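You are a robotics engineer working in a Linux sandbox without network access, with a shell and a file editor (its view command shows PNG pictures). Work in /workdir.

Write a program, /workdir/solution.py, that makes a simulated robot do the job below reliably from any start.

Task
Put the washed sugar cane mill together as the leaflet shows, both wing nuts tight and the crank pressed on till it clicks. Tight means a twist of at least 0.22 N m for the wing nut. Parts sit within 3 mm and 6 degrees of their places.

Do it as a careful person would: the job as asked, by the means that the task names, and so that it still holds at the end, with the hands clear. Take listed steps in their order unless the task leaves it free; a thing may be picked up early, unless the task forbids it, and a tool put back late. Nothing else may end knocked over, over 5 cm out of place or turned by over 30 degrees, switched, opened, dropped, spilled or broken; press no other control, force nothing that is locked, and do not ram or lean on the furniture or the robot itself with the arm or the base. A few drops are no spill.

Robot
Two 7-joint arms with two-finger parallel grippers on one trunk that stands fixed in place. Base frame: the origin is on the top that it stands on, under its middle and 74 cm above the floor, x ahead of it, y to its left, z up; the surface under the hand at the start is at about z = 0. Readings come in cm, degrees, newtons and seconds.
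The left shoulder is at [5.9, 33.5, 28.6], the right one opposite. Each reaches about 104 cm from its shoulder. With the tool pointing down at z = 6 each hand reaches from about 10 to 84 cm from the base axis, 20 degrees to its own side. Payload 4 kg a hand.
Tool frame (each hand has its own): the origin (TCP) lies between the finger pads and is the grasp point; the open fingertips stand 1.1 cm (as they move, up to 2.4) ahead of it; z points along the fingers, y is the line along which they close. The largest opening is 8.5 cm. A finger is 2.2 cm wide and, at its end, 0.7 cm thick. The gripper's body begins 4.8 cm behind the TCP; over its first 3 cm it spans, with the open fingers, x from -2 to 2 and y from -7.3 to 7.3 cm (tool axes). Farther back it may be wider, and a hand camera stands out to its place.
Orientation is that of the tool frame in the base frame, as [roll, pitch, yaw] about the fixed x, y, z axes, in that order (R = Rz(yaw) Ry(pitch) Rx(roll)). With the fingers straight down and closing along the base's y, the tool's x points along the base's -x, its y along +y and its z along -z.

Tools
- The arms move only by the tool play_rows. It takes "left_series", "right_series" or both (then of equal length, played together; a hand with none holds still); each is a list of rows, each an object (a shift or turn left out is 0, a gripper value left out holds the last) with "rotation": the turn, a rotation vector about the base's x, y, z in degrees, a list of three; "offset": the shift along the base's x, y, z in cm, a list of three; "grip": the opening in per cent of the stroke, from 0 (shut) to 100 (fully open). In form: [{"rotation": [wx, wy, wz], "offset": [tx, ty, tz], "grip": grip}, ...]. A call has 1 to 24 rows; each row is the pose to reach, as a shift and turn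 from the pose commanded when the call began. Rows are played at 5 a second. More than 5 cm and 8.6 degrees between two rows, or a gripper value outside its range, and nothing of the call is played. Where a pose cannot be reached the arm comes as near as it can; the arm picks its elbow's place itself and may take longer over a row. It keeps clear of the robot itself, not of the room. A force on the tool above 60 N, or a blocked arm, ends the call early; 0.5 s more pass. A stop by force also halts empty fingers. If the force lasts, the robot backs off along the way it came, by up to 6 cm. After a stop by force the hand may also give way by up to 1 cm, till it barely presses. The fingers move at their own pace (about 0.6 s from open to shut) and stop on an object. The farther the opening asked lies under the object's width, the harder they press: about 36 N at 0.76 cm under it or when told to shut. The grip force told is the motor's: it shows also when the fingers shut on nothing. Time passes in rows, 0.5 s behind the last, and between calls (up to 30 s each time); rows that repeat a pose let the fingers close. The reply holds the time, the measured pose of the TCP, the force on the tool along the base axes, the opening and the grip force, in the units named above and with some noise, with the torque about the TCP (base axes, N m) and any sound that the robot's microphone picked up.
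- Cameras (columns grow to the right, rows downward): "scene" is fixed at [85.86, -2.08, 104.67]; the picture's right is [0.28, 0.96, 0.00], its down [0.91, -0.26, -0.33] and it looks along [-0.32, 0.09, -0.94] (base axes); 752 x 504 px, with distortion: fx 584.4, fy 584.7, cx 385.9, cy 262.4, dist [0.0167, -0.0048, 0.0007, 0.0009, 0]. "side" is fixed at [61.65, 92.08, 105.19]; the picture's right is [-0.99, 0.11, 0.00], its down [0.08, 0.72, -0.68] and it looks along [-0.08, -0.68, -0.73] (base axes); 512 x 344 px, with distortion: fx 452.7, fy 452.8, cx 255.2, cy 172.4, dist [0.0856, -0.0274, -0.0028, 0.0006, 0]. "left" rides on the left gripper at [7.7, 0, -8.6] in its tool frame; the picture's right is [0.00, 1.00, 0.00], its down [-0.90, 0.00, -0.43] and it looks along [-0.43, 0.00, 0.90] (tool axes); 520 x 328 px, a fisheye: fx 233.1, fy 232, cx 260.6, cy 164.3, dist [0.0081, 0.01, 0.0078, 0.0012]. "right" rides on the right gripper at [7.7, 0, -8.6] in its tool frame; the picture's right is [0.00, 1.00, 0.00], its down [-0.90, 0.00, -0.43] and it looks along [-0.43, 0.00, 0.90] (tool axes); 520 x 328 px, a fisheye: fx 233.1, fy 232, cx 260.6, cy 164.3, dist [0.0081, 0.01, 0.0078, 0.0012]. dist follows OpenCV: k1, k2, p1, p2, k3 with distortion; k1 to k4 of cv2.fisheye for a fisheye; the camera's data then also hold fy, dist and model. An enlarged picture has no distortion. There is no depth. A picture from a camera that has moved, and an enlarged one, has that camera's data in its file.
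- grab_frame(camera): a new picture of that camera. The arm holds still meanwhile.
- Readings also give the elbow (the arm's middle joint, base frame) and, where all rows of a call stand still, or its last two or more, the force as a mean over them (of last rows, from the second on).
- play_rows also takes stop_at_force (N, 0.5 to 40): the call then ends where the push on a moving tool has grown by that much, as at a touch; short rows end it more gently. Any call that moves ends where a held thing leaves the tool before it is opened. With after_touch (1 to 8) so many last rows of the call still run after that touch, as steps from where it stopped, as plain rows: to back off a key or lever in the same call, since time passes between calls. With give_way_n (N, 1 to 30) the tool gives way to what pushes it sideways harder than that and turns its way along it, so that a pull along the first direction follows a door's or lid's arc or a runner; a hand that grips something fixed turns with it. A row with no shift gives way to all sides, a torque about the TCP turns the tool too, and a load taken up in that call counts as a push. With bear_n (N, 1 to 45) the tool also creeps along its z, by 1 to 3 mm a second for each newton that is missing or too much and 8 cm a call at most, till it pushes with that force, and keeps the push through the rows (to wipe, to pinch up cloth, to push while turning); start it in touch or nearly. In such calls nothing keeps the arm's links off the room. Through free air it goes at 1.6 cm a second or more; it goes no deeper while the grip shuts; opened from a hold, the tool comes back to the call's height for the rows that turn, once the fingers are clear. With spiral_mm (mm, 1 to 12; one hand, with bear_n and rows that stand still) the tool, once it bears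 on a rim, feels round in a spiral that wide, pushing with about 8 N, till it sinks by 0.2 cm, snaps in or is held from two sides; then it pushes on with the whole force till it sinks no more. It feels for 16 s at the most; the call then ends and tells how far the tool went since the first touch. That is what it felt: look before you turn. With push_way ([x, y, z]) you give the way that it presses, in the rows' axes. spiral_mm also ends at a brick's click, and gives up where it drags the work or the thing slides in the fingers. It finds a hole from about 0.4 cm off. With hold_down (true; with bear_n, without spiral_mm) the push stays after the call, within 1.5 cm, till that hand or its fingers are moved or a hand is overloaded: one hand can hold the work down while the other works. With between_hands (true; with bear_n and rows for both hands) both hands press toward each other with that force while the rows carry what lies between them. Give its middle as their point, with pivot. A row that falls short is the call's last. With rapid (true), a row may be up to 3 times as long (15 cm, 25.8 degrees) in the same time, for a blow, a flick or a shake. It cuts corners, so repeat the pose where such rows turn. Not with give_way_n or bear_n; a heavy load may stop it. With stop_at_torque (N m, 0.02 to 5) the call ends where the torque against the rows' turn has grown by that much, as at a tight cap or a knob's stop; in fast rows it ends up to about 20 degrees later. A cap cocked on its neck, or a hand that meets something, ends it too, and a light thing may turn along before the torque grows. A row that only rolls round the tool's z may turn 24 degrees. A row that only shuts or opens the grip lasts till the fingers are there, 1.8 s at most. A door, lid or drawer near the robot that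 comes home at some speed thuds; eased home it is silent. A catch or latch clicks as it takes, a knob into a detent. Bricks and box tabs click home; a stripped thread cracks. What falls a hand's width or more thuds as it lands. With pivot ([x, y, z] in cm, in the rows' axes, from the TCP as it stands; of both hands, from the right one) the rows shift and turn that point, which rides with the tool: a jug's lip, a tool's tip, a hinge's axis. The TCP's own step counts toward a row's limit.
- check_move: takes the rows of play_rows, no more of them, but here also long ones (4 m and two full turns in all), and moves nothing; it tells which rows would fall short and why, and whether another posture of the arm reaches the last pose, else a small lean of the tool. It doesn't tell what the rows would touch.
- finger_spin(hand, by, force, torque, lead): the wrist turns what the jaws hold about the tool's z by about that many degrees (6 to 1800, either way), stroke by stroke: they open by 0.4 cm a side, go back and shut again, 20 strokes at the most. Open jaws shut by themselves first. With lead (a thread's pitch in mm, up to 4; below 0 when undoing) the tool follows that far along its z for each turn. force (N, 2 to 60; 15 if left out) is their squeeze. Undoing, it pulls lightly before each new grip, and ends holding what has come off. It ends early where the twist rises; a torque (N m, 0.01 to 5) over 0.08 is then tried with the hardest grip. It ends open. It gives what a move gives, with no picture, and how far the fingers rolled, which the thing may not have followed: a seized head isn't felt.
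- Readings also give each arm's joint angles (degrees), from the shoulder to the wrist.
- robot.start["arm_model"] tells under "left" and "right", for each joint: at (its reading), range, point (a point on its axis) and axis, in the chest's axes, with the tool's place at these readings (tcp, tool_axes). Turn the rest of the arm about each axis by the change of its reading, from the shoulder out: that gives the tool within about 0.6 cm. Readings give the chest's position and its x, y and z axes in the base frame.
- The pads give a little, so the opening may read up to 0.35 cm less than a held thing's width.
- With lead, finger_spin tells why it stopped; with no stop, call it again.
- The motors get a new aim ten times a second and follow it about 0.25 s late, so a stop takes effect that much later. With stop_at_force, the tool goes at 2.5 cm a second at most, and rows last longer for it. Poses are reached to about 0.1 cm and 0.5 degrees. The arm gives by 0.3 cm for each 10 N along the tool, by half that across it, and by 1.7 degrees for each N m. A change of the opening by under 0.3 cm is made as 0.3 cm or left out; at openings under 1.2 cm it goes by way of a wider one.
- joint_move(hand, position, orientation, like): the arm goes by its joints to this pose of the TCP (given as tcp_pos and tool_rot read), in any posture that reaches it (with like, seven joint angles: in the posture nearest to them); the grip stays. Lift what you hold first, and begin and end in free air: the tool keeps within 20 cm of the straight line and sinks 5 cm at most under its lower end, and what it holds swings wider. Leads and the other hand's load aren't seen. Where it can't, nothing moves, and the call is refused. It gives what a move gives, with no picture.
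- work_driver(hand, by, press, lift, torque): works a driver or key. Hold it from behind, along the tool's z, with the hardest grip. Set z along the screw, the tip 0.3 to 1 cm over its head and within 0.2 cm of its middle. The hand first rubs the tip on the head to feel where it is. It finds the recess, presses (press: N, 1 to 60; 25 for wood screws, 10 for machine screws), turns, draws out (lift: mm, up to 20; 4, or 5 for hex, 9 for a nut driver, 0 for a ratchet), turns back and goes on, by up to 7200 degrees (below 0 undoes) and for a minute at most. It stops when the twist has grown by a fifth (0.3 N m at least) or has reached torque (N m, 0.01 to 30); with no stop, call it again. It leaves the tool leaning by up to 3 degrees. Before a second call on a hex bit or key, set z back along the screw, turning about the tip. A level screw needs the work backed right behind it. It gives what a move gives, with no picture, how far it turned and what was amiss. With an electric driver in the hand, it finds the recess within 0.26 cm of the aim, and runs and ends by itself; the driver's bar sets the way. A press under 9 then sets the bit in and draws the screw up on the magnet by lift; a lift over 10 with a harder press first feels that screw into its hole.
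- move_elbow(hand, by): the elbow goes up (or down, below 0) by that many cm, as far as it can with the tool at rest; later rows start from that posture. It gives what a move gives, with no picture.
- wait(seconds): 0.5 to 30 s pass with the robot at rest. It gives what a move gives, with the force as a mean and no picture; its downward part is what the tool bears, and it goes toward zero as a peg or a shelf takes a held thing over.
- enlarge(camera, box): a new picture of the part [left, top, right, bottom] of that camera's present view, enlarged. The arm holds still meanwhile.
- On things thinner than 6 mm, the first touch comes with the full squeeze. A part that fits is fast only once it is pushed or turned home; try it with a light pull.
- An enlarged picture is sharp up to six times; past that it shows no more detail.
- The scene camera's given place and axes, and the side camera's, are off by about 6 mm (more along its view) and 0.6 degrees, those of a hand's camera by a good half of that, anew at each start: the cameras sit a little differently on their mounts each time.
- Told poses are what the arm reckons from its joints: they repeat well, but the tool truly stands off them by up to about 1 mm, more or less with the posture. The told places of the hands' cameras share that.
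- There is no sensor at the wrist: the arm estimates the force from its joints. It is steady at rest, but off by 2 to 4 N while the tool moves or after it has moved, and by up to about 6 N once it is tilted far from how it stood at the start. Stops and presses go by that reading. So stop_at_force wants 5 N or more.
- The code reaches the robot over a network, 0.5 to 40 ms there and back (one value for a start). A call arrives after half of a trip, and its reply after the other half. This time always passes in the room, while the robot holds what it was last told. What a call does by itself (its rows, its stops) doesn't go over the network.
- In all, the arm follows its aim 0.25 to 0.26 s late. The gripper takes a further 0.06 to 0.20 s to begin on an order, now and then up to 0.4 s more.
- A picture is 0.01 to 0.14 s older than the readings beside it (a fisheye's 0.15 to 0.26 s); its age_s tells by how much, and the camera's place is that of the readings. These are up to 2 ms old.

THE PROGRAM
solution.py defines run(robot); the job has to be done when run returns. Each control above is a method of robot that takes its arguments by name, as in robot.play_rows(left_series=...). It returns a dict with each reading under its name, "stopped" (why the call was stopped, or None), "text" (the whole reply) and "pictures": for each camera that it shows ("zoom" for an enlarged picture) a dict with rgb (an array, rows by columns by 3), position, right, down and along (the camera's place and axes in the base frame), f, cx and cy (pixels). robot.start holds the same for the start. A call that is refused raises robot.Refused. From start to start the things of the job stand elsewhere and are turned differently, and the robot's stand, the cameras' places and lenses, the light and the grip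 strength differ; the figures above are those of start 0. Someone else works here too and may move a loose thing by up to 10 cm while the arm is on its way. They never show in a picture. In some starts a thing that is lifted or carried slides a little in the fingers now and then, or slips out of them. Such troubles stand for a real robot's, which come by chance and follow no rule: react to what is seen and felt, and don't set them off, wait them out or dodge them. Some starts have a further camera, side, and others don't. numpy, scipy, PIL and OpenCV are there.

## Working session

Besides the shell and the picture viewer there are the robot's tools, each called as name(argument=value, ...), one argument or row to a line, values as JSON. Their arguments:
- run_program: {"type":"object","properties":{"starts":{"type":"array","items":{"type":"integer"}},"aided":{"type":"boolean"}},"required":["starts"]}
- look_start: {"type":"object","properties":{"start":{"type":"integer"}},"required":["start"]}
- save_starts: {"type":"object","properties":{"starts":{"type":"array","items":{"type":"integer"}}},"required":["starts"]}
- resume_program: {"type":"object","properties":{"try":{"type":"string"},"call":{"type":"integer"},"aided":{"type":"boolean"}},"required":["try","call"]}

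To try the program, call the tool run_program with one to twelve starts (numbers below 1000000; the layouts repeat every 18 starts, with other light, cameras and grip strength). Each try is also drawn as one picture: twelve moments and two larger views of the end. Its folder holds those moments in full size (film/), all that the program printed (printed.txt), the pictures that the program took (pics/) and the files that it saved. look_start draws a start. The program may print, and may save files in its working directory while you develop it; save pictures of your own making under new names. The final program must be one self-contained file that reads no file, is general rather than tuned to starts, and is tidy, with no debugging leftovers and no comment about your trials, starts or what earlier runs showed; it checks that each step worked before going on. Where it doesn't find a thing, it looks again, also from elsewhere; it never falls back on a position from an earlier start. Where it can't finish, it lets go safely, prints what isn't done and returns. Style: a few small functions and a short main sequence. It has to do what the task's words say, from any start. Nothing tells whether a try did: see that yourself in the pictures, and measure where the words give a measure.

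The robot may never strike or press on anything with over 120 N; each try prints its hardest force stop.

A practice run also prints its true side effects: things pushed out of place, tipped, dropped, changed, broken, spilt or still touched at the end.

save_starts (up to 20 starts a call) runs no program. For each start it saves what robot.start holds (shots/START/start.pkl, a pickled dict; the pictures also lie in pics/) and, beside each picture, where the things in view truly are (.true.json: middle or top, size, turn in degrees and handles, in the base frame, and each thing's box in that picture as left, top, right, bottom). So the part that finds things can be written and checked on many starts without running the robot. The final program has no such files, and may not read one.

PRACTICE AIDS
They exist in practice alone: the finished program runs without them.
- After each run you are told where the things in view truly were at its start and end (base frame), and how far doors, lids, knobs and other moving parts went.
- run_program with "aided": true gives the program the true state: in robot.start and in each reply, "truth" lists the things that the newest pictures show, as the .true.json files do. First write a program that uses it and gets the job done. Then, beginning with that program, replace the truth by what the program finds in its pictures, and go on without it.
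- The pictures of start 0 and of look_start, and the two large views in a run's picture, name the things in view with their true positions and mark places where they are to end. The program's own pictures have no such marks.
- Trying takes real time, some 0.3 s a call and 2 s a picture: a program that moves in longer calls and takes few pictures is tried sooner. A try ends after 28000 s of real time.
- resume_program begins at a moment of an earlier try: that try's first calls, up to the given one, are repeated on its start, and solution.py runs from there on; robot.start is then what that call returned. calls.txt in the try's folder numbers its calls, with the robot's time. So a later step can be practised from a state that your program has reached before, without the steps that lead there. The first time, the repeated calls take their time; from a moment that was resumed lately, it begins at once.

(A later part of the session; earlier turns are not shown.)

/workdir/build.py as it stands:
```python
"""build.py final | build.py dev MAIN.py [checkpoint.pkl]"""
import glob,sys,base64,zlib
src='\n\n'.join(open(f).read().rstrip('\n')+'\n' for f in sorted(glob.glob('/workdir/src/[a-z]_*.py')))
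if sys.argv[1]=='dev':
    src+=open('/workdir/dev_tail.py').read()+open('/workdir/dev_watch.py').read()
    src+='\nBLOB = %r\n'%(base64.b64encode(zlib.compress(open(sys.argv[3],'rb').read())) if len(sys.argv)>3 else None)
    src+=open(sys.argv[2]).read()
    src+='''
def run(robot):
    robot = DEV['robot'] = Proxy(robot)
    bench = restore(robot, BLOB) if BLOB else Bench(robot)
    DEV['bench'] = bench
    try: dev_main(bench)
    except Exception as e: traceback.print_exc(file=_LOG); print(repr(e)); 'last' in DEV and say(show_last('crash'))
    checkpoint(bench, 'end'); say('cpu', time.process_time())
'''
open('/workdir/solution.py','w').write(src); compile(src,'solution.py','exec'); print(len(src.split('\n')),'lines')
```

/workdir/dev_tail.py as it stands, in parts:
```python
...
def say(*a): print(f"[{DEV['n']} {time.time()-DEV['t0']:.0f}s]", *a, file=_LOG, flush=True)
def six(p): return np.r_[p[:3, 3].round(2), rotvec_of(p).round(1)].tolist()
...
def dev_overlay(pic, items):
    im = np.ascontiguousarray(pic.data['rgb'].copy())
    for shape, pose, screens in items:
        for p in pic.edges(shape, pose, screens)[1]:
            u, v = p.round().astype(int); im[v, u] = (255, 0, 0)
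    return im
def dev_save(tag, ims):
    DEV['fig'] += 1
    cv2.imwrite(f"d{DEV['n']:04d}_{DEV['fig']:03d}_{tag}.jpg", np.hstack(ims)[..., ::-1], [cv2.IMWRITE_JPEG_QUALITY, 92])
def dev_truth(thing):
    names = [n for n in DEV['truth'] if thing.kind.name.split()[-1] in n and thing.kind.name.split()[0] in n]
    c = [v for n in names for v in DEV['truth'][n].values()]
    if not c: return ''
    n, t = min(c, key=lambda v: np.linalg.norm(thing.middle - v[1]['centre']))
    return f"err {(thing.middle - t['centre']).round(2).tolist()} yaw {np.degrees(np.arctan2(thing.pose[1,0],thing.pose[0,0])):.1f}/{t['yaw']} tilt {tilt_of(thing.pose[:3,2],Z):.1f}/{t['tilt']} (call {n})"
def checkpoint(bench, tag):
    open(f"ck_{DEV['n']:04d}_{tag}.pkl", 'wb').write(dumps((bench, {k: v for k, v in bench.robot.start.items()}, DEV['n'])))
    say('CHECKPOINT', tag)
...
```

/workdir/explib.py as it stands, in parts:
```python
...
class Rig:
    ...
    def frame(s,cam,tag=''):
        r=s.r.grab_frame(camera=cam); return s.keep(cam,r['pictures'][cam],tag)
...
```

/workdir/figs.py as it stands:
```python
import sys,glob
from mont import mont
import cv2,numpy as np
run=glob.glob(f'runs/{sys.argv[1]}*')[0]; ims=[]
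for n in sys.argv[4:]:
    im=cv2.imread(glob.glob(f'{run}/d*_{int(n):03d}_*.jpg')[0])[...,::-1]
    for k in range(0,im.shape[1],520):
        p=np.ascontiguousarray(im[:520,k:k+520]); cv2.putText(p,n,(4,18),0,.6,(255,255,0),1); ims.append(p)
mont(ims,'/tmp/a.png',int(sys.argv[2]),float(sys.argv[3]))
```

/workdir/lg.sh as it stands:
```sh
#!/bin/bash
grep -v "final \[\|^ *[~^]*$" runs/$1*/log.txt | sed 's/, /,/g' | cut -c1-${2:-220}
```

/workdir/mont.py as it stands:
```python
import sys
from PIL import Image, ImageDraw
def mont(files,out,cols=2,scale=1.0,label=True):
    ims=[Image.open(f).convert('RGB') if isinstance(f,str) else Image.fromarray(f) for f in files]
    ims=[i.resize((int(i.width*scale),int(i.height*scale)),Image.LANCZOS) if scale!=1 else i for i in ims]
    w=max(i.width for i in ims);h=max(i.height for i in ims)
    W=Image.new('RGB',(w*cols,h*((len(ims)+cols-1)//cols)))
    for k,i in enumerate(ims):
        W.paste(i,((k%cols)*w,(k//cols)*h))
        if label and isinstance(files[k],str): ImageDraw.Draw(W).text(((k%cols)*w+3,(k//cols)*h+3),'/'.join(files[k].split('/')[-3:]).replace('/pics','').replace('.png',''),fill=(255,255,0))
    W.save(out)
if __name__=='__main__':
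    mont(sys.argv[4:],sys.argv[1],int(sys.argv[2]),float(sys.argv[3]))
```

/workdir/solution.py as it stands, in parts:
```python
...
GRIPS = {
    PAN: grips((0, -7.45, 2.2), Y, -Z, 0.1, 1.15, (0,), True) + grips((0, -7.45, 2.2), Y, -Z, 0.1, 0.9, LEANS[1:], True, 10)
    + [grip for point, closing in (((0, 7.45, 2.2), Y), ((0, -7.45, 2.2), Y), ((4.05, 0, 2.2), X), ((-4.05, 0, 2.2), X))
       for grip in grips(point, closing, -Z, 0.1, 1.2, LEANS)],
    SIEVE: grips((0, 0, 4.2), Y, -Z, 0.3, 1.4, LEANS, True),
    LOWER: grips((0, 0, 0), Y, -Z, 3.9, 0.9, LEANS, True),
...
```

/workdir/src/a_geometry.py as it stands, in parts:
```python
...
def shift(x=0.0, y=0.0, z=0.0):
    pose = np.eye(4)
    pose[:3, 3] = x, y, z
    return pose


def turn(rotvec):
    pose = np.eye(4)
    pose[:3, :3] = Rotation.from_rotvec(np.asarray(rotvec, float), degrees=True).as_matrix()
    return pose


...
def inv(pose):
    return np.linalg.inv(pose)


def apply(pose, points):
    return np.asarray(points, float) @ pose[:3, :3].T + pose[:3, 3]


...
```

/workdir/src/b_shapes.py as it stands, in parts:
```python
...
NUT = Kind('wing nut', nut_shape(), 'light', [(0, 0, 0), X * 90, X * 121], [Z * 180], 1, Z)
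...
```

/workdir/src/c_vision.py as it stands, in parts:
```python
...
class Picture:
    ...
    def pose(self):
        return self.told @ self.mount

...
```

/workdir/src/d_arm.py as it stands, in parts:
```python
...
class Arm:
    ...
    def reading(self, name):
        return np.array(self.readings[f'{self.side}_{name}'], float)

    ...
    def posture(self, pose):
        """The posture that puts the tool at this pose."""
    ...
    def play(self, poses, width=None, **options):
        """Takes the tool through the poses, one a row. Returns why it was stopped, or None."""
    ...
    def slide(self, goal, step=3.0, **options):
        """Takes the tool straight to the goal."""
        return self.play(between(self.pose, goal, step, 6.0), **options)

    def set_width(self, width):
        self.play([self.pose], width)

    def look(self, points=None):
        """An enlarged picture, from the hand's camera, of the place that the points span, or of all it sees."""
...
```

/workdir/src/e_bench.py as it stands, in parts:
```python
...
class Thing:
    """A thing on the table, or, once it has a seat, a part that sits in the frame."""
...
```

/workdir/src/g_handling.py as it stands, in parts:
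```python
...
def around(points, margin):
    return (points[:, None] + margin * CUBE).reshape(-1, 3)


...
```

```bash
cd /workdir && ./lg.sh 018 260
```

```text
[278 91s] [51.55,26.14,0.0,0.0,0.0,-90.2]
[278 91s] [50.37,-32.55,0.0,-0.0,0.0,89.8]
[283 95s] sightings wing nut [(2.84,0.82),(2.82,0.81),(2.76,0.78),(1.99,0.45),(1.96,0.44),(1.72,0.34)] err [-0.01,-0.05,-0.12] yaw 153.9/154.0 tilt 90.4/90 (call 283)
[283 96s] plan wing nut left grip 4 final False pick [20.0,60.0,69.0,-18.0,72.0,-35.0] put [42.0,77.0,59.0,-42.0,97.0,149.0] [52.5,45.5,0.0]
[288 100s]    take ['wing nut'] moved [0.0,-0.01,0.04,0.2,-0.2,-0.0] share 0.71 fig 3 err [0.01,-0.05,-0.07] yaw 153.9/154.0 tilt 90.2/90 (call 288)
[292 102s] taken wing nut width 3.6 force 35.5 [-1.4,-1.1,0.6] in hand [0.0,0.0,0.0,0.0,-0.0,0.0]
[297 109s] let go at [51.06,-11.58,-0.04,-0.3,-0.1,-102.6] z -0.02 force [-1.1,-3.8,5.2]
[299 110s] CHECKPOINT down
[304 114s] sightings wing nut [(2.43,0.72),(1.22,0.41),(1.11,0.34),(1.07,0.33),(1.06,0.31),(1.02,0.31)] err [0.05,-0.06,0.01] yaw 0.9/1.0 tilt 0.4/0 (call 304)
[304 114s] plan wing nut left grip 0 final True pick [15.0,43.0,99.0,-1.0,39.0,15.0] put [-48.0,49.0,55.0,-0.0,76.0,30.0] [47.86,-13.13,14.03]
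[309 118s]    take ['wing nut'] moved [-0.02,0.01,-0.03,0.6,0.3,-0.3] share 0.7 fig 5 err [0.03,-0.05,-0.02] yaw 0.7/1.0 tilt 0.4/0 (call 309)
[314 122s]    held ['wing nut'] moved [0.03,0.01,-0.0,0.0,-0.0,0.0] share 0.46 fig 6 err [-0.01,-0.08,-0.07] yaw 0.7/1.0 tilt 0.5/0 (call 314)
[314 122s]    held ['wing nut'] moved [-0.23,0.02,0.48,-0.0,-0.3,-0.0] share 0.62 fig 7 err [0.15,0.01,0.01] yaw 0.7/1.0 tilt 0.6/0 (call 296)
[315 123s] taken wing nut width 0.38 force 31.8 [-0.8,0.6,-0.8] in hand [0.24,0.02,-0.48,0.0,-0.3,0.0]
[320 130s]    see_frame ['frame'] moved [-0.05,0.09,0.02,0.0,0.0,0.1] share 0.86 fig 8 
[320 131s]    held ['wing nut'] moved [0.0,-0.01,0.02,-0.0,0.0,0.0] share 0.63 fig 9 err [-0.09,-0.22,0.25] yaw -77.4/-77.0 tilt 0.4/1 (call 316)
[320 131s]    held ['wing nut'] moved [0.17,-0.01,-0.31,-0.0,-0.3,0.0] share 0.72 fig 10 err [-0.02,-0.06,0.12] yaw -77.4/-77.0 tilt 0.6/0 (call 320)
[323 133s]    see_frame ['frame'] moved [-0.01,0.01,0.01,0.0,0.0,0.0] share 0.84 fig 11 
[323 133s]    held ['wing nut'] moved [0.0,-0.01,-0.0,-0.0,0.0,0.0] share 0.72 fig 12 err [0.04,-0.19,0.34] yaw -77.4/-77.0 tilt 0.2/1 (call 321)
[323 133s]    held ['wing nut'] moved [0.14,-0.01,-0.26,-0.0,0.3,0.0] share 0.71 fig 13 err [0.01,-0.06,0.08] yaw -77.4/-77.0 tilt 0.3/1 (call 321)
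[324 134s] CHECKPOINT above
[325 135s]     play_rows stopped in row 4 (left hand): FORCE
[325 135s] [-5.16,5.68,15.59,-0.1,-0.3,179.9] [-0.8 -0.5  0.6] [-47.  48.  55.  -0.  77.  30.]
[327 137s] err [0.01,-0.1,0.22] yaw -77.4/-77.0 tilt 0.2/1 (call 321)
[327 137s] CHECKPOINT end
[327 137s] cpu 10.598039929
```

```bash
cd /workdir && python3 figs.py 018 4 0.75 3 5 6 7 9 10 11 14; cp runs/018_start4/d0278_001_boards.jpg /tmp/b.jpg
```

```text
(no output)
```

View /tmp/a.png

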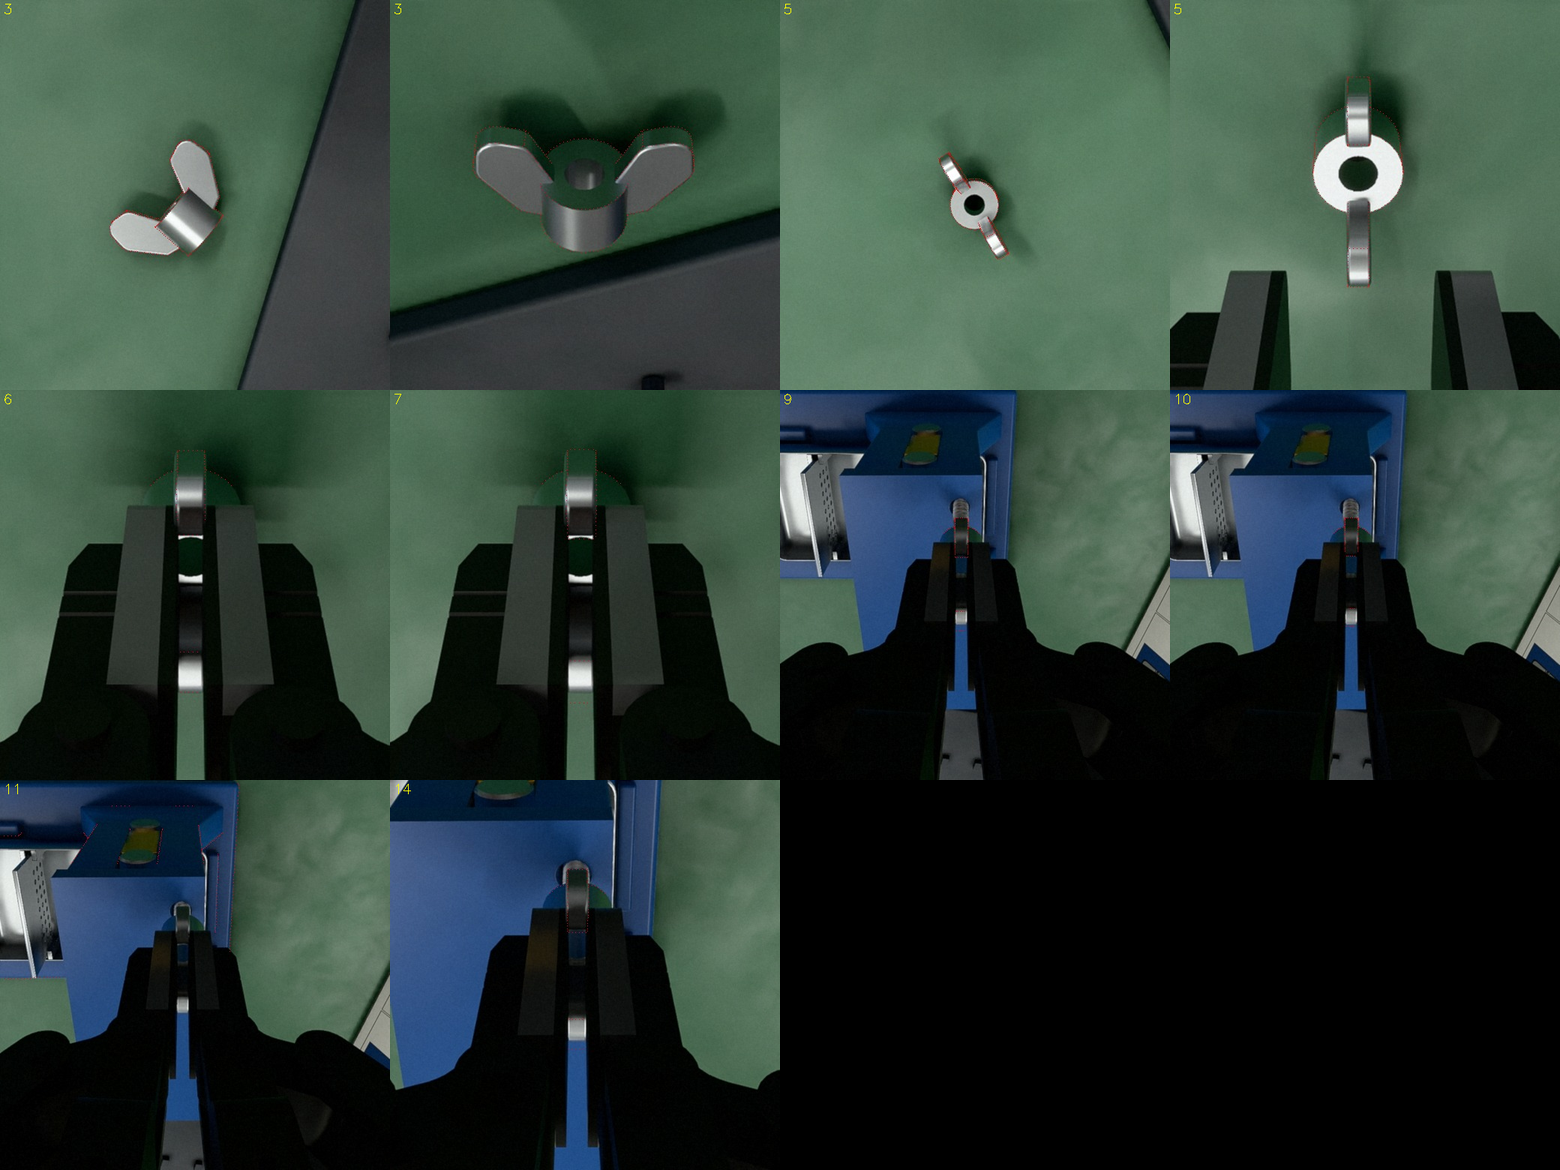

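View /tmp/b.jpg

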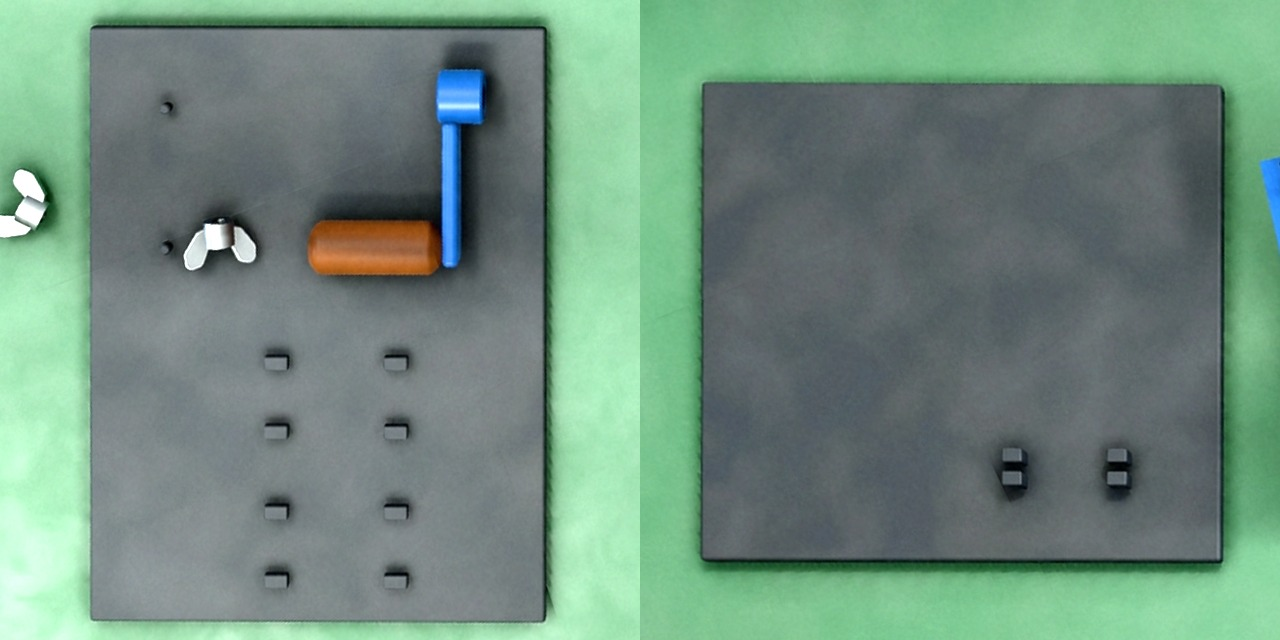

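```bash
cd /workdir && cat > /tmp/m.py <<'EOF'
def dev_main(bench):
    arm=bench.left; r=bench.robot; thing=arm.held
    arm.in_hand=inv(GRIPS[NUT][0].pose)
    def st(tag): say(tag,six(inv(bench.frame.pose)@arm.pose@arm.in_hand),'F',arm.reading('wrist_force').tolist(),'T',arm.reading('wrist_torque').tolist(),'w',arm.width,'roll',arm.posture(arm.pose).round()[5],arm.readings['time_s'])
    st('start')
    arm.slide(shift(z=0.3)@arm.pose); st('up')
    arm.play([arm.pose]*3,bear_n=6,spiral_mm=3,push_way=[0,0,-1]); st('spiral')
    checkpoint(bench,'spiral')
    angle=150-arm.posture(arm.pose)[5]
    for k in range(14):
        p=arm.pose; n=int(angle/8)+1
        s=arm.play([p@turn(Z*angle*(i+1)/n) for i in range(n)],bear_n=4,stop_at_torque=0.12); st(f'stroke{k}')
        if s: break
        arm.set_width(4.8); p=arm.pose
        arm.play([p@turn(Z*-22.5*(i+1)) for i in range(8)]); 
        if k<2 or k==6:
            pic=arm.look(around(apply(arm.pose@arm.in_hand,NUT.shape.corners),0.7)); dev_save('open',[dev_overlay(pic,[(NUT.shape,arm.pose@arm.in_hand,[])])]); say(dev_truth(Thing(NUT,arm.pose@arm.in_hand)))
        arm.set_width(0); st('  regrip'); angle=180
EOF
python3 build.py dev /tmp/m.py runs/018_start4/ck_0327_end.pkl
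```

```text
1475 lines
```

resume_program(
  try="018_start4",
  call=327,
  aided=true,
)

```text
start 4: the program ran to its end; ended at 462 s after 3 calls; force stops 0; side effects: mill nut1 is still touched; picture: runs/019_start4/film.png
truly, at the start (base frame, cm): blue mill frame middle [52.2, -6.7, 7.6], turned 102.0 degrees; juice pan middle [50.5, -40.3, 1.9], turned 90.0 degrees; sieve plate middle [58.0, -27.0, 2.9], turned 90.0 degrees; grooved lower roller middle [47.5, 25.5, 2.8], turned 179.0 degrees; fluted drive roller middle [40.0, 26.9, 2.8], turned -180.0 degrees; brass bearing block middle [54.3, -46.8, 1.6], turned 79.0 degrees; brass bearing block middle [52.3, -24.7, 2.4], turned 112.0 degrees; blue top plate middle [38.8, -28.2, 1.6], turned 137.0 degrees; wing nut middle [55.3, 31.5, 1.6], turned -87.0 degrees; wing nut middle [56.9, 41.3, 0.8], turned 154.0 degrees; mill crank middle [59.1, 22.3, 2.1], turned 180.0 degrees; long dark parts board middle [51.0, 26.5, 0.8], turned 90.0 degrees; wide dark parts board middle [50.5, -32.5, 0.9], turned 90.0 degrees; cane mill leaflet middle [19.2, -6.0, 13.3], turned 91.0 degrees
truly, at the end (base frame, cm): blue mill frame middle [52.2, -6.7, 7.6], turned 102.0 degrees; juice pan middle [52.5, -6.5, 2.5], turned 102.0 degrees; sieve plate middle [55.9, -5.7, 3.9], turned 102.0 degrees; grooved lower roller middle [48.6, -7.6, 6.4], turned 13.0 degrees; fluted drive roller middle [48.2, -6.0, 10.6], turned 13.0 degrees; brass bearing block middle [47.4, -2.4, 8.5], turned 103.0 degrees; brass bearing block middle [49.7, -12.6, 8.5], turned 103.0 degrees; blue top plate middle [48.6, -7.4, 12.6], turned -77.0 degrees; wing nut middle [55.4, 31.2, 1.5], turned -87.0 degrees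; wing nut middle [47.8, -13.0, 15.5], turned -119.0 degrees; mill crank middle [59.1, 22.3, 2.1], turned 180.0 degrees; wide dark parts board middle [50.5, -32.5, 0.9], turned 90.0 degrees; cane mill leaflet middle [19.2, -6.0, 13.3], turned 91.0 degrees; long dark parts board middle [51.0, 26.5, 0.8], turned 90.0 degrees
```

```bash
cd /workdir && ./lg.sh 019 330
```

```text
[327 33s] start [-4.95,5.68,15.09,0.3,-0.3,179.9] F [-0.8,-0.7,0.3] T [-0.04,-0.21,0.1] w 0.38 roll 30.0 455.7
[328 33s] up [-4.92,5.68,15.41,0.3,-0.3,179.9] F [-1.7,-0.4,0.6] T [-0.04,-0.36,0.03] w 0.38 roll 30.0 456.6
[329 36s]     play_rows the left tool went since the first touch: [0.04,-0.18,-0.8] stopped in row 3 (left hand): it sank and bears again,or is held from two sides; the commanded pose is now the measured one
[329 36s] spiral [-5.16,5.66,14.28,0.6,0.0,179.9] F [-1.6,-0.8,0.2] T [-0.05,-0.38,0.07] w 0.38 roll 30.0 459.9
[329 36s] CHECKPOINT spiral
[330 39s]     play_rows stopped in row 7 (left hand): the torque grew by the amount asked; the commanded pose is now the measured one
[330 39s] stroke0 [-5.18,5.65,14.26,0.7,0.3,138.4] F [-0.5,-1.7,2.1] T [-0.04,-0.28,0.03] w 0.38 roll 71.0 461.8
[330 39s] CHECKPOINT end
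[330 39s] cpu 1.501267024
```

```bash
cd /workdir && ls && wc -l src/*.py && cat src/a_geometry.py src/b_shapes.py
```

```text
__pycache__
benches
build.py
dev_tail.py
dev_watch.py
devlib.py
explib.py
figs.py
fitframe.py
fitparts.py
frame_fit.pkl
lg.sh
m_all.py
meas.py
mkbench.py
mont.py
offline.py
old
pics
runs
shots
solution.py
src
start0
t_plan.py
t_survey.py
tr.py
  212 src/a_geometry.py
  178 src/b_shapes.py
  246 src/c_vision.py
  125 src/d_arm.py
  251 src/e_bench.py
  133 src/f_plans.py
   96 src/g_handling.py
   63 src/h_steps.py
 1304 total
import collections
import functools
import itertools

import cv2
import numpy as np
from scipy.sparse.csgraph import dijkstra
from scipy.spatial import ConvexHull
from scipy.spatial.transform import Rotation

# ---------------------------------------------------------------- poses (4 x 4, cm, degrees)

X, Y, Z = np.eye(3)


def unit(v):
    v = np.asarray(v, float)
    return v / np.linalg.norm(v, axis=-1, keepdims=True)


def shift(x=0.0, y=0.0, z=0.0):
    pose = np.eye(4)
    pose[:3, 3] = x, y, z
    return pose


def turn(rotvec):
    pose = np.eye(4)
    pose[:3, :3] = Rotation.from_rotvec(np.asarray(rotvec, float), degrees=True).as_matrix()
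    return pose


def nudge(six):
    """The pose of a shift and a rotation vector."""
    return shift(*six[:3]) @ turn(six[3:])


def axes(origin, y, z):
    """The pose at origin with the given z axis and with its y axis nearest to y."""
    z = unit(z)
    x = unit(np.cross(y, z))
    pose = shift(*origin)
    pose[:3, :3] = np.c_[x, np.cross(z, x), z]
    return pose


def flat(pose):
    """The nearest upright pose at height 0."""
    return axes(pose[:3, 3] * [1, 1, 0], pose[:3, 1], Z)


def inv(pose):
    return np.linalg.inv(pose)


def apply(pose, points):
    return np.asarray(points, float) @ pose[:3, :3].T + pose[:3, 3]


def rotvec_of(pose):
    return Rotation.from_matrix(pose[:3, :3]).as_rotvec(degrees=True)


def gap(a, b):
    """Distance and angle between two poses."""
    step = inv(a) @ b
    return np.linalg.norm(step[:3, 3]), np.linalg.norm(rotvec_of(step))


def between(a, b, step, angle):
    """Poses on the straight way from a to b, at most step and angle apart; b is the last."""
    length, rotation = gap(a, b)[0], rotvec_of(b @ inv(a))
    count = int(max(length / step, np.linalg.norm(rotation) / angle)) + 1
    poses = np.array([turn(rotation * k / count) @ a for k in range(1, count + 1)])
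    poses[:, :3, 3] = np.linspace(a[:3, 3], b[:3, 3], count + 1)[1:]
    return list(poses)


def tilt_of(a, b):
    """The angle between two directions."""
    return np.degrees(np.arccos(np.clip(unit(a) @ unit(b), -1, 1)))


# ---------------------------------------------------------------- shapes made of convex solids

def box(xs, ys, zs, bevel=0.0):
    corners = np.array(list(itertools.product(sorted(xs), sorted(ys), sorted(zs))), float)
    if not bevel:
        return corners
    outward = np.sign(corners - corners.mean(0))
    arcs = unit([v for v in itertools.product((0, 1), repeat=3) if 0 < sum(v) < 3])
    return ((corners - outward * bevel)[:, None] + bevel * outward[:, None] * arcs).reshape(-1, 3)


def prism(outline, axis, span):
    """The outline, given in the two other axes, drawn out along one axis."""
    return np.vstack([np.insert(np.array(outline, float), axis, end, axis=1) for end in span])


def lathe(profile, axis=2, centre=(0.0, 0.0), sides=24):
    """A round body from (place along the axis, radius) pairs."""
    angle = np.arange(sides) * 2 * np.pi / sides
    ring = np.c_[np.cos(angle), np.sin(angle)] * 2 / (1 + np.cos(np.pi / sides))
    return np.vstack([np.insert(ring * radius + centre, axis, at, axis=1) for at, radius in profile])


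def rounded(half_x, half_y, radius):
    """The outline of a rectangle with round corners."""
    return np.array([(np.sign(np.cos(middle)) * (half_x - radius) + radius * np.cos(middle + more),
                      np.sign(np.sin(middle)) * (half_y - radius) + radius * np.sin(middle + more))
                     for middle in np.radians([45, 135, 225, 315]) for more in np.radians([-45, -15, 15, 45])])


def circle(centre, radius, axis):
    ring = lathe([(centre[axis], radius)], axis, np.delete(centre, axis), 12)
    return np.vstack([ring, ring[:1]])


class Shape:
    """A union of convex solids, with points strewn along its edges.

    Of a smooth solid only the outline counts as an edge. Marks are lines drawn on the
    surface, as (points, normal).
    """

    def __init__(self, sharp=(), smooth=(), marks=(), spacing=0.2):
        self.solids = [np.asarray(s, float) for s in (*sharp, *smooth)]
        self.planes, rows = [], []
        for index, corners in enumerate(self.solids):
            hull = ConvexHull(corners)
            self.planes.append(np.unique(hull.equations.round(6), axis=0))
            for face, side in np.argwhere(hull.neighbors > np.arange(len(hull.neighbors))[:, None]):
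                n1, n2 = hull.equations[[face, hull.neighbors[face, side]], :3]
                if n1 @ n2 < 0.9999:
                    a, b = corners[np.delete(hull.simplices[face], side)]
                    rows += self._strew(a, b, n1, n2, index < len(sharp) and n1 @ n2 < 0.6, spacing)
        rows = np.array(rows)
        self.all_planes = np.vstack(self.planes)
        self.first_plane = np.cumsum([0] + [len(p) for p in self.planes[:-1]])
        point, n1, n2 = rows[:, :3], rows[:, 6:9], rows[:, 9:12]
        rows = rows[(self.distance(point + 0.02 * n1 - 0.004 * n2) > 0)
                    & (self.distance(point + 0.02 * n2 - 0.004 * n1) > 0)]
        drawn = [row for line, normal in marks for a, b in zip(line, line[1:])
                 for row in self._strew(np.array(a, float), np.array(b, float), normal, normal, True, spacing)]
        self.edges = np.vstack([rows, *drawn])
        self.corners = np.vstack(self.solids)
        self.corners = self.corners[ConvexHull(self.corners).vertices]
        self.skin = np.vstack([self.edges[:, :3], self.corners])
        self.skin = self.skin[np.unique((self.skin / min(spacing, 0.3)).round(), axis=0, return_index=True)[1]]
        self.skin = np.vstack([self.skin, self.corners])
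        self.low, self.high = self.corners.min(0), self.corners.max(0)
        self.centre = (self.low + self.high) / 2
        self.radius = np.linalg.norm(self.corners - self.centre, axis=1).max()

    @staticmethod
    def _strew(a, b, n1, n2, crease, spacing):
        length = np.linalg.norm(b - a)
        count = max(1, round(length / spacing))
        return [np.r_[a + (b - a) * (k + 0.5) / count, (b - a) / length, n1, n2, crease, length / count / spacing]
                for k in range(count)]

    def distance(self, points):
        """A lower bound of each point's distance from the shape; below 0 inside."""
        heights = points @ self.all_planes[:, :3].T + self.all_planes[:, 3]
        return np.maximum.reduceat(heights, self.first_plane, axis=1).min(1)

    def entry(self, eye, points, margin=0.0):
        """At what share of the way from eye to each point the shape, grown by margin, begins; inf if not."""
        height = self.all_planes[:, :3] @ eye + self.all_planes[:, 3] - margin
        slope = (points - eye) @ self.all_planes[:, :3].T
        crossing = -height / np.where(np.abs(slope) < 1e-9, 1e-9, slope)
        enter = np.maximum.reduceat(np.where(slope <= -1e-9, crossing, 0), self.first_plane, axis=1)
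        leave = np.minimum.reduceat(np.where(slope > -1e-9, crossing, np.inf), self.first_plane, axis=1)
        return np.where(enter < leave, enter, np.inf).min(1)

    def top(self, pose):
        """Some points on the faces that look up when the shape has this pose."""
        corners, back = apply(pose, self.corners), inv(pose)
        below = np.random.default_rng(0).uniform(corners.min(0), corners.max(0), (400, 3))
        eye = apply(back, 500 * Z)
        rays = apply(back, below) - eye
        share = self.entry(eye, eye + rays)
        points = eye + rays[share < 2] * share[share < 2, None]
        return points[self.distance(points + 0.05 * back[:3, 2]) > 0.04][:50]

    def seen_edges(self, eye, most=None):
        """The edge points in view from eye, their directions and their shares of the length."""
        sight = eye - self.edges[:, :3]
        front1 = np.einsum('ij,ij->i', sight, self.edges[:, 6:9]) > 0
        front2 = np.einsum('ij,ij->i', sight, self.edges[:, 9:12]) > 0
        rows = self.edges[(front1 != front2) | (front1 & (self.edges[:, 12] > 0))]
        if most and len(rows) > most:
            rows = rows[np.linspace(0, len(rows) - 1, most).astype(int)]
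        rows = rows[self.entry(eye, rows[:, :3], -0.01) > 1]
        return rows[:, :3], rows[:, 3:6], rows[:, 13]


def clearance(these, those, enough=3.0):
    """The least distance between two lists of (shape, pose), but no more than enough."""
    least = enough
    for (a, pose_a), (b, pose_b) in itertools.product(these, those):
        if np.linalg.norm(apply(pose_a, a.centre) - apply(pose_b, b.centre)) < a.radius + b.radius + least:
            step = inv(pose_b) @ pose_a
            for one, other, place in ((a, b, step), (b, a, inv(step))):
                points = apply(place, one.skin)
                points = points[((points > other.low - least) & (points < other.high + least)).all(1)]
                least = min(least, other.distance(points).min()) if len(points) else least
    return least


def lowest(shape, pose):
    return apply(pose, shape.corners)[:, 2].min()
# ---------------------------------------------------------------- the shapes of the things

SIDES = (-1, 1)
AXIS_Y = 3.77
PAN_Y = -0.25
POST_X = 5.21
STUDS = [(side * POST_X, AXIS_Y - side * 1.91) for side in SIDES]
BOARD_TOP = 0.8
CARD = shift(y=-9.5, z=0.3) @ turn(X * 60)


def frame_shape():
    """The origin is under the middle of the base; x runs along the rollers and y to the back."""
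    sharp, smooth = [], [box((-7.5, 7.5), (-9.25, 9.25), (0.3, 1.3), 0.22)]
    for side, stud in zip(SIDES, STUDS):
        post = (side * 4.32, side * 6.1)
        for half in SIDES:
            def y(*offsets):
                return [AXIS_Y + half * offset for offset in offsets]
            smooth.append(box(post, y(1.22, 2.8), (1.3, 13.0), 0.13))
            sharp += [box(side * POST_X + face * np.array([0.33, 0.89]), y(0.84, 1.36), (1.3, 13.0)) for face in SIDES]
            smooth.append(prism(list(zip(y(0.84, 0.73, 0.73, 0.84), (6.37, 5.95, 1.3, 1.3))), 0, post))
            smooth.append(prism(list(zip(y(0.73, 0.42, 0.42, 0.73), (5.95, 5.64, 1.3, 1.3))), 0, post))
            smooth.append(prism(list(zip(y(0.42, 0.0, 0.0, 0.42), (5.64, 5.53, 1.3, 1.3))), 0, post))
        smooth.append(prism([(AXIS_Y + half * reach, z) for half in SIDES for reach, z in ((4.6, 1.25), (2.8, 5.3))],
                            0, post))
        smooth.append(lathe([(12.9, 0.3), (15.1, 0.3), (15.2, 0.2)], 2, stud, 16))
        smooth.append(box((-2.92, 2.92), (PAN_Y + side * 7.7, PAN_Y + side * 8.3), (1.2, 2.08), 0.08))
        smooth.append(box((side * 4.3, side * 4.9), (-7.2, -4.8), (1.2, 2.08), 0.08))
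    return Shape(sharp, smooth, spacing=0.25)


def pan_shape():
    outer, inner = rounded(4.1, 7.5, 0.83), rounded(4.0, 7.4, 0.73)
    walls = [prism([outer[k - 1], outer[k], inner[k], inner[k - 1]], 2, (0.4, 2.2)) for k in range(len(outer))]
    ribs = [box((side * 3.35, side * 4.05), (-3.5 + half * 0.21, -3.5 + half * 0.49), (0.3, 2.2))
            for side in SIDES for half in SIDES]
    floor = np.vstack([prism(outer, 2, (0.41,)), prism(rounded(3.75, 7.15, 0.5), 2, (0.0,))])
    return Shape(walls + ribs, [floor], spacing=0.2)


def sieve_shape():
    return Shape([box((-3.7, 3.7), (-0.15, 0.15), (0.0, 4.2))], spacing=0.1)


def roller_shape(radius, *shaft):
    return Shape([], [lathe([(-4.08, radius), (4.08, radius)], 0), *(lathe(piece, 0) for piece in shaft)], spacing=0.2)


def block_shape():
    across = np.linspace(-1, 1, 7)
    hollow = list(zip(across * 0.61, 1.6 - 0.27 * (1 - across ** 2)))
    slices = [prism([(y, end * z) for y, z in pair for end in SIDES], 0, (-0.9, 0.9)) for pair in zip(hollow, hollow[1:])]
    cheeks = [box((-0.9, 0.9), (side * 0.58, side * 0.8), (-1.6, 1.6), 0.07) for side in SIDES]
    ribs = [box((-0.29, 0.29), (side * 0.65, side * 1.19), (-1.6, 1.6), 0.07) for side in SIDES]
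    return Shape([], slices + cheeks + ribs, spacing=0.08)


def plate_shape():
    lugs = [box((side * 4.4, side * 6.0), (-0.75, 0.75), (-1.3, 0.1)) for side in SIDES]
    holes = [(circle((x, y - AXIS_Y, 1.0), 0.4, 2), Z) for x, y in STUDS]
    return Shape([box((-6.6, 6.6), (-2.8, 2.8), (0.0, 1.0)), *lugs], marks=holes, spacing=0.2)


def nut_shape():
    wing = [(0.55, 0.23), (1.11, 0.42), (1.79, 1.41), (1.8, 1.62), (1.74, 2.02), (1.61, 2.18), (1.43, 2.23),
            (0.94, 2.13), (0.5, 1.2)]
    wings = [prism([(side * x, z) for x, z in wing], 1, (-0.175, 0.175)) for side in SIDES]
    return Shape([lathe([(0.0, 0.76), (1.23, 0.76)]), *wings], spacing=0.06)


def crank_shape():
    """The origin is the mouth of the bore, x is its axis and the arm hangs along -z."""
    hub = lathe([(0.0, 1.2), (0.1, 1.3), (2.13, 1.3), (2.23, 1.2)], 0)
    handle = lathe([(2.13, 0.75), (2.33, 1.05), (2.68, 1.3), (8.1, 1.3), (8.45, 1.1), (8.65, 0.75)], 0, (0.0, -7.5))
    return Shape([], [hub, box((1.2, 2.02), (-0.88, 0.88), (-8.33, 0.0), 0.25), handle], spacing=0.15)


def board_shape(half_x, half_y, pegs=()):
    pegs = [lathe([(0.7, 0.3), (1.6, 0.3)], 2, side * np.array(peg), 6) for peg in pegs for side in SIDES]
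    return Shape([box((-half_x, half_x), (-half_y, half_y), (0.0, BOARD_TOP))], pegs, spacing=0.5)


def leaflet_shape():
    return Shape([apply(CARD, box((-21, 21), (0, 30), (-0.3, 0))), box((-20, 20), (-9.2, 9.65), (0.0, 0.2))], spacing=0.7)


# ---------------------------------------------------------------- the shapes of the robot

WRIST = Shape([lathe([(-9.8, 3.75), (-12.0, 3.8), (-14.0, 4.6), (-36.0, 4.8)], sides=12),
               box((-5.5, -2.0), (-2, 2), (-11.7, -7.7)),
               prism([(6.3, -9.4), (9.0, -8.2), (10.1, -10.5), (7.3, -11.9), (3.5, -13.0), (3.5, -11.5)], 1, (-1.4, 1.4)),
               box((3.5, 8.3), (-4.6, 4.6), (-16.2, -13.9))], spacing=0.6)
LIMB = Shape([lathe([(14.0, 5.5), (42.0, 5.5)], sides=8)], spacing=1.5)
COLUMN = Shape([lathe([(0.0, 5.0), (16.0, 5.0), (28.0, 6.5), (33.0, 5.0)], sides=10)], spacing=1.5)
MAST = Shape([box((-12, 5), (-4.5, 4.5), (0, 12)), lathe([(0.0, 3.5), (90.0, 3.5)], sides=8)], spacing=1.5)


def fingertip(width):
    """How far the fingertips stand ahead of the TCP at this opening."""
    return np.sqrt(5.75 ** 2 - (width / 2 - 0.57) ** 2) - 3.3


@functools.lru_cache(None)
def fingers_shape(width):
    half, tip = width / 2, fingertip(width)
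    knuckle = np.array([5.5 + 0.7 * width / 8.5, -6.4 - 2.4 * width / 8.5])

    def link(a, b, half_x):
        return prism([end + (y, z) for end in map(np.array, (a, b)) for y, z in rounded(0.6, 0.6, 0.55)[::2]], 0,
                     (-half_x, half_x))

    finger = [box((-1.1, 1.1), (half, half + 0.7), (tip - 3.75, tip)),
              prism([(half + 0.6, tip - 0.4), (half + 1.3, tip - 1.5), (half + 1.3, tip - 4.2), (half + 0.6, tip - 4.2)],
                    0, (-0.75, 0.75)),
              link((half + 0.65, tip - 4.3), (1.32, -7.75), 1.95),
              link((half + 0.65, tip - 4.3), (half + 2.45, tip - 4.9), 1.35),
              link((half + 2.45, tip - 4.9), knuckle, 1.35),
              link(knuckle, (3.0, -8.6), 1.35)]
    palm = prism([(-2.2, -5.0), (2.2, -5.0), (4.2, -8.3), (3.75, -10), (-3.75, -10), (-4.2, -8.3)], 0, (-2, 2))
    return Shape([*(solid * [1, side, 1] for solid in finger for side in SIDES), palm], spacing=0.4)


def gripper(pose, width):
    """The fingers and the wrist at this pose and opening, as a list of (shape, pose)."""
    return [(fingers_shape(round(float(np.clip(width, 0, 8.5)), 1)), pose), (WRIST, pose)]


# ---------------------------------------------------------------- the kinds of things

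class Kind:
    """A kind of thing: its shape, its colours, the ways it rests and the turns that leave it the same.

    wobble is by how many degrees it may be off a rest; rolls is the axis that it rolls about when it lies.
    """

    def __init__(self, name, shape, colours, rests=((0, 0, 0),), same=(), wobble=0.01, rolls=None):
        self.name, self.shape, self.colours, self.wobble, self.rolls = name, shape, colours.split(), wobble, rolls
        turned = [turn(rest) @ shift(*-shape.centre) for rest in rests]
        self.rests = [shift(z=-lowest(shape, pose)) @ pose for pose in turned]
        self.tops = [shape.top(rest) for rest in self.rests]
        self.same = [np.eye(4)] + [turn(rotvec) for rotvec in same]

    def middle(self, pose):
        return apply(pose, self.shape.centre)

    def level(self, pose):
        """The pose of a lying round thing without its roll."""
        up = pose[2, :3]
        if self.rolls is None or abs(up @ self.rolls) > 0.7:
            return pose
        return pose @ turn(self.rolls * -np.degrees(np.arctan(up @ np.roll(self.rolls, 1) / (up @ np.roll(self.rolls, 2)))))

    def variants(self, pose):
        """The poses in which the thing is as good as at this one."""
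        return [self.level(pose) @ same for same in self.same]

    def gap(self, a, b):
        """Distance and angle between two poses of this kind."""
        return min((gap(variant, self.level(b)) for variant in self.variants(a)), key=lambda pair: pair[1])


ROLLS = [X * 12, X * -12, X * 25, X * -25]
FRAME = Kind('frame', frame_shape(), 'blue')
LEAFLET = Kind('leaflet', leaflet_shape(), 'light')
WIDE_BOARD = Kind('wide board', board_shape(13, 12), 'dark', same=[Z * 180])
LONG_BOARD = Kind('long board', board_shape(11.5, 15, [(7.6, -4), (7.6, -11)]), 'dark', same=[Z * 180])
PAN = Kind('juice pan', pan_shape(), 'light', wobble=2)
SIEVE = Kind('sieve', sieve_shape(), 'light', [(0, 0, 0), X * 90], [Z * 180])
LOWER = Kind('lower roller', roller_shape(1.95, [(-6.3, 0.75), (6.3, 0.75)]), 'light', same=[Z * 180, *ROLLS], rolls=X)
DRIVE = Kind('drive roller', roller_shape(1.98, [(-6.3, 0.75), (7.38, 0.75)], [(7.3, 0.58), (8.9, 0.58), (9.08, 0.45)]),
             'light', same=ROLLS, rolls=X)
BLOCK = Kind('bearing block', block_shape(), 'warm', [(0, 0, 0), Y * 90, X * 90], np.eye(3) * 180, 0.3)
PLATE = Kind('top plate', plate_shape(), 'blue', same=[Z * 180], wobble=2)
NUT = Kind('wing nut', nut_shape(), 'light', [(0, 0, 0), X * 90, X * 121], [Z * 180], 1, Z)
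CRANK = Kind('crank', crank_shape(), 'blue warm', [X * 90, X * -90, Y * -80.3], wobble=1)
BOARDS = (LONG_BOARD, WIDE_BOARD)
PARTS = (PLATE, CRANK, BLOCK, BLOCK, PAN, DRIVE, LOWER, NUT, NUT, SIEVE)
```

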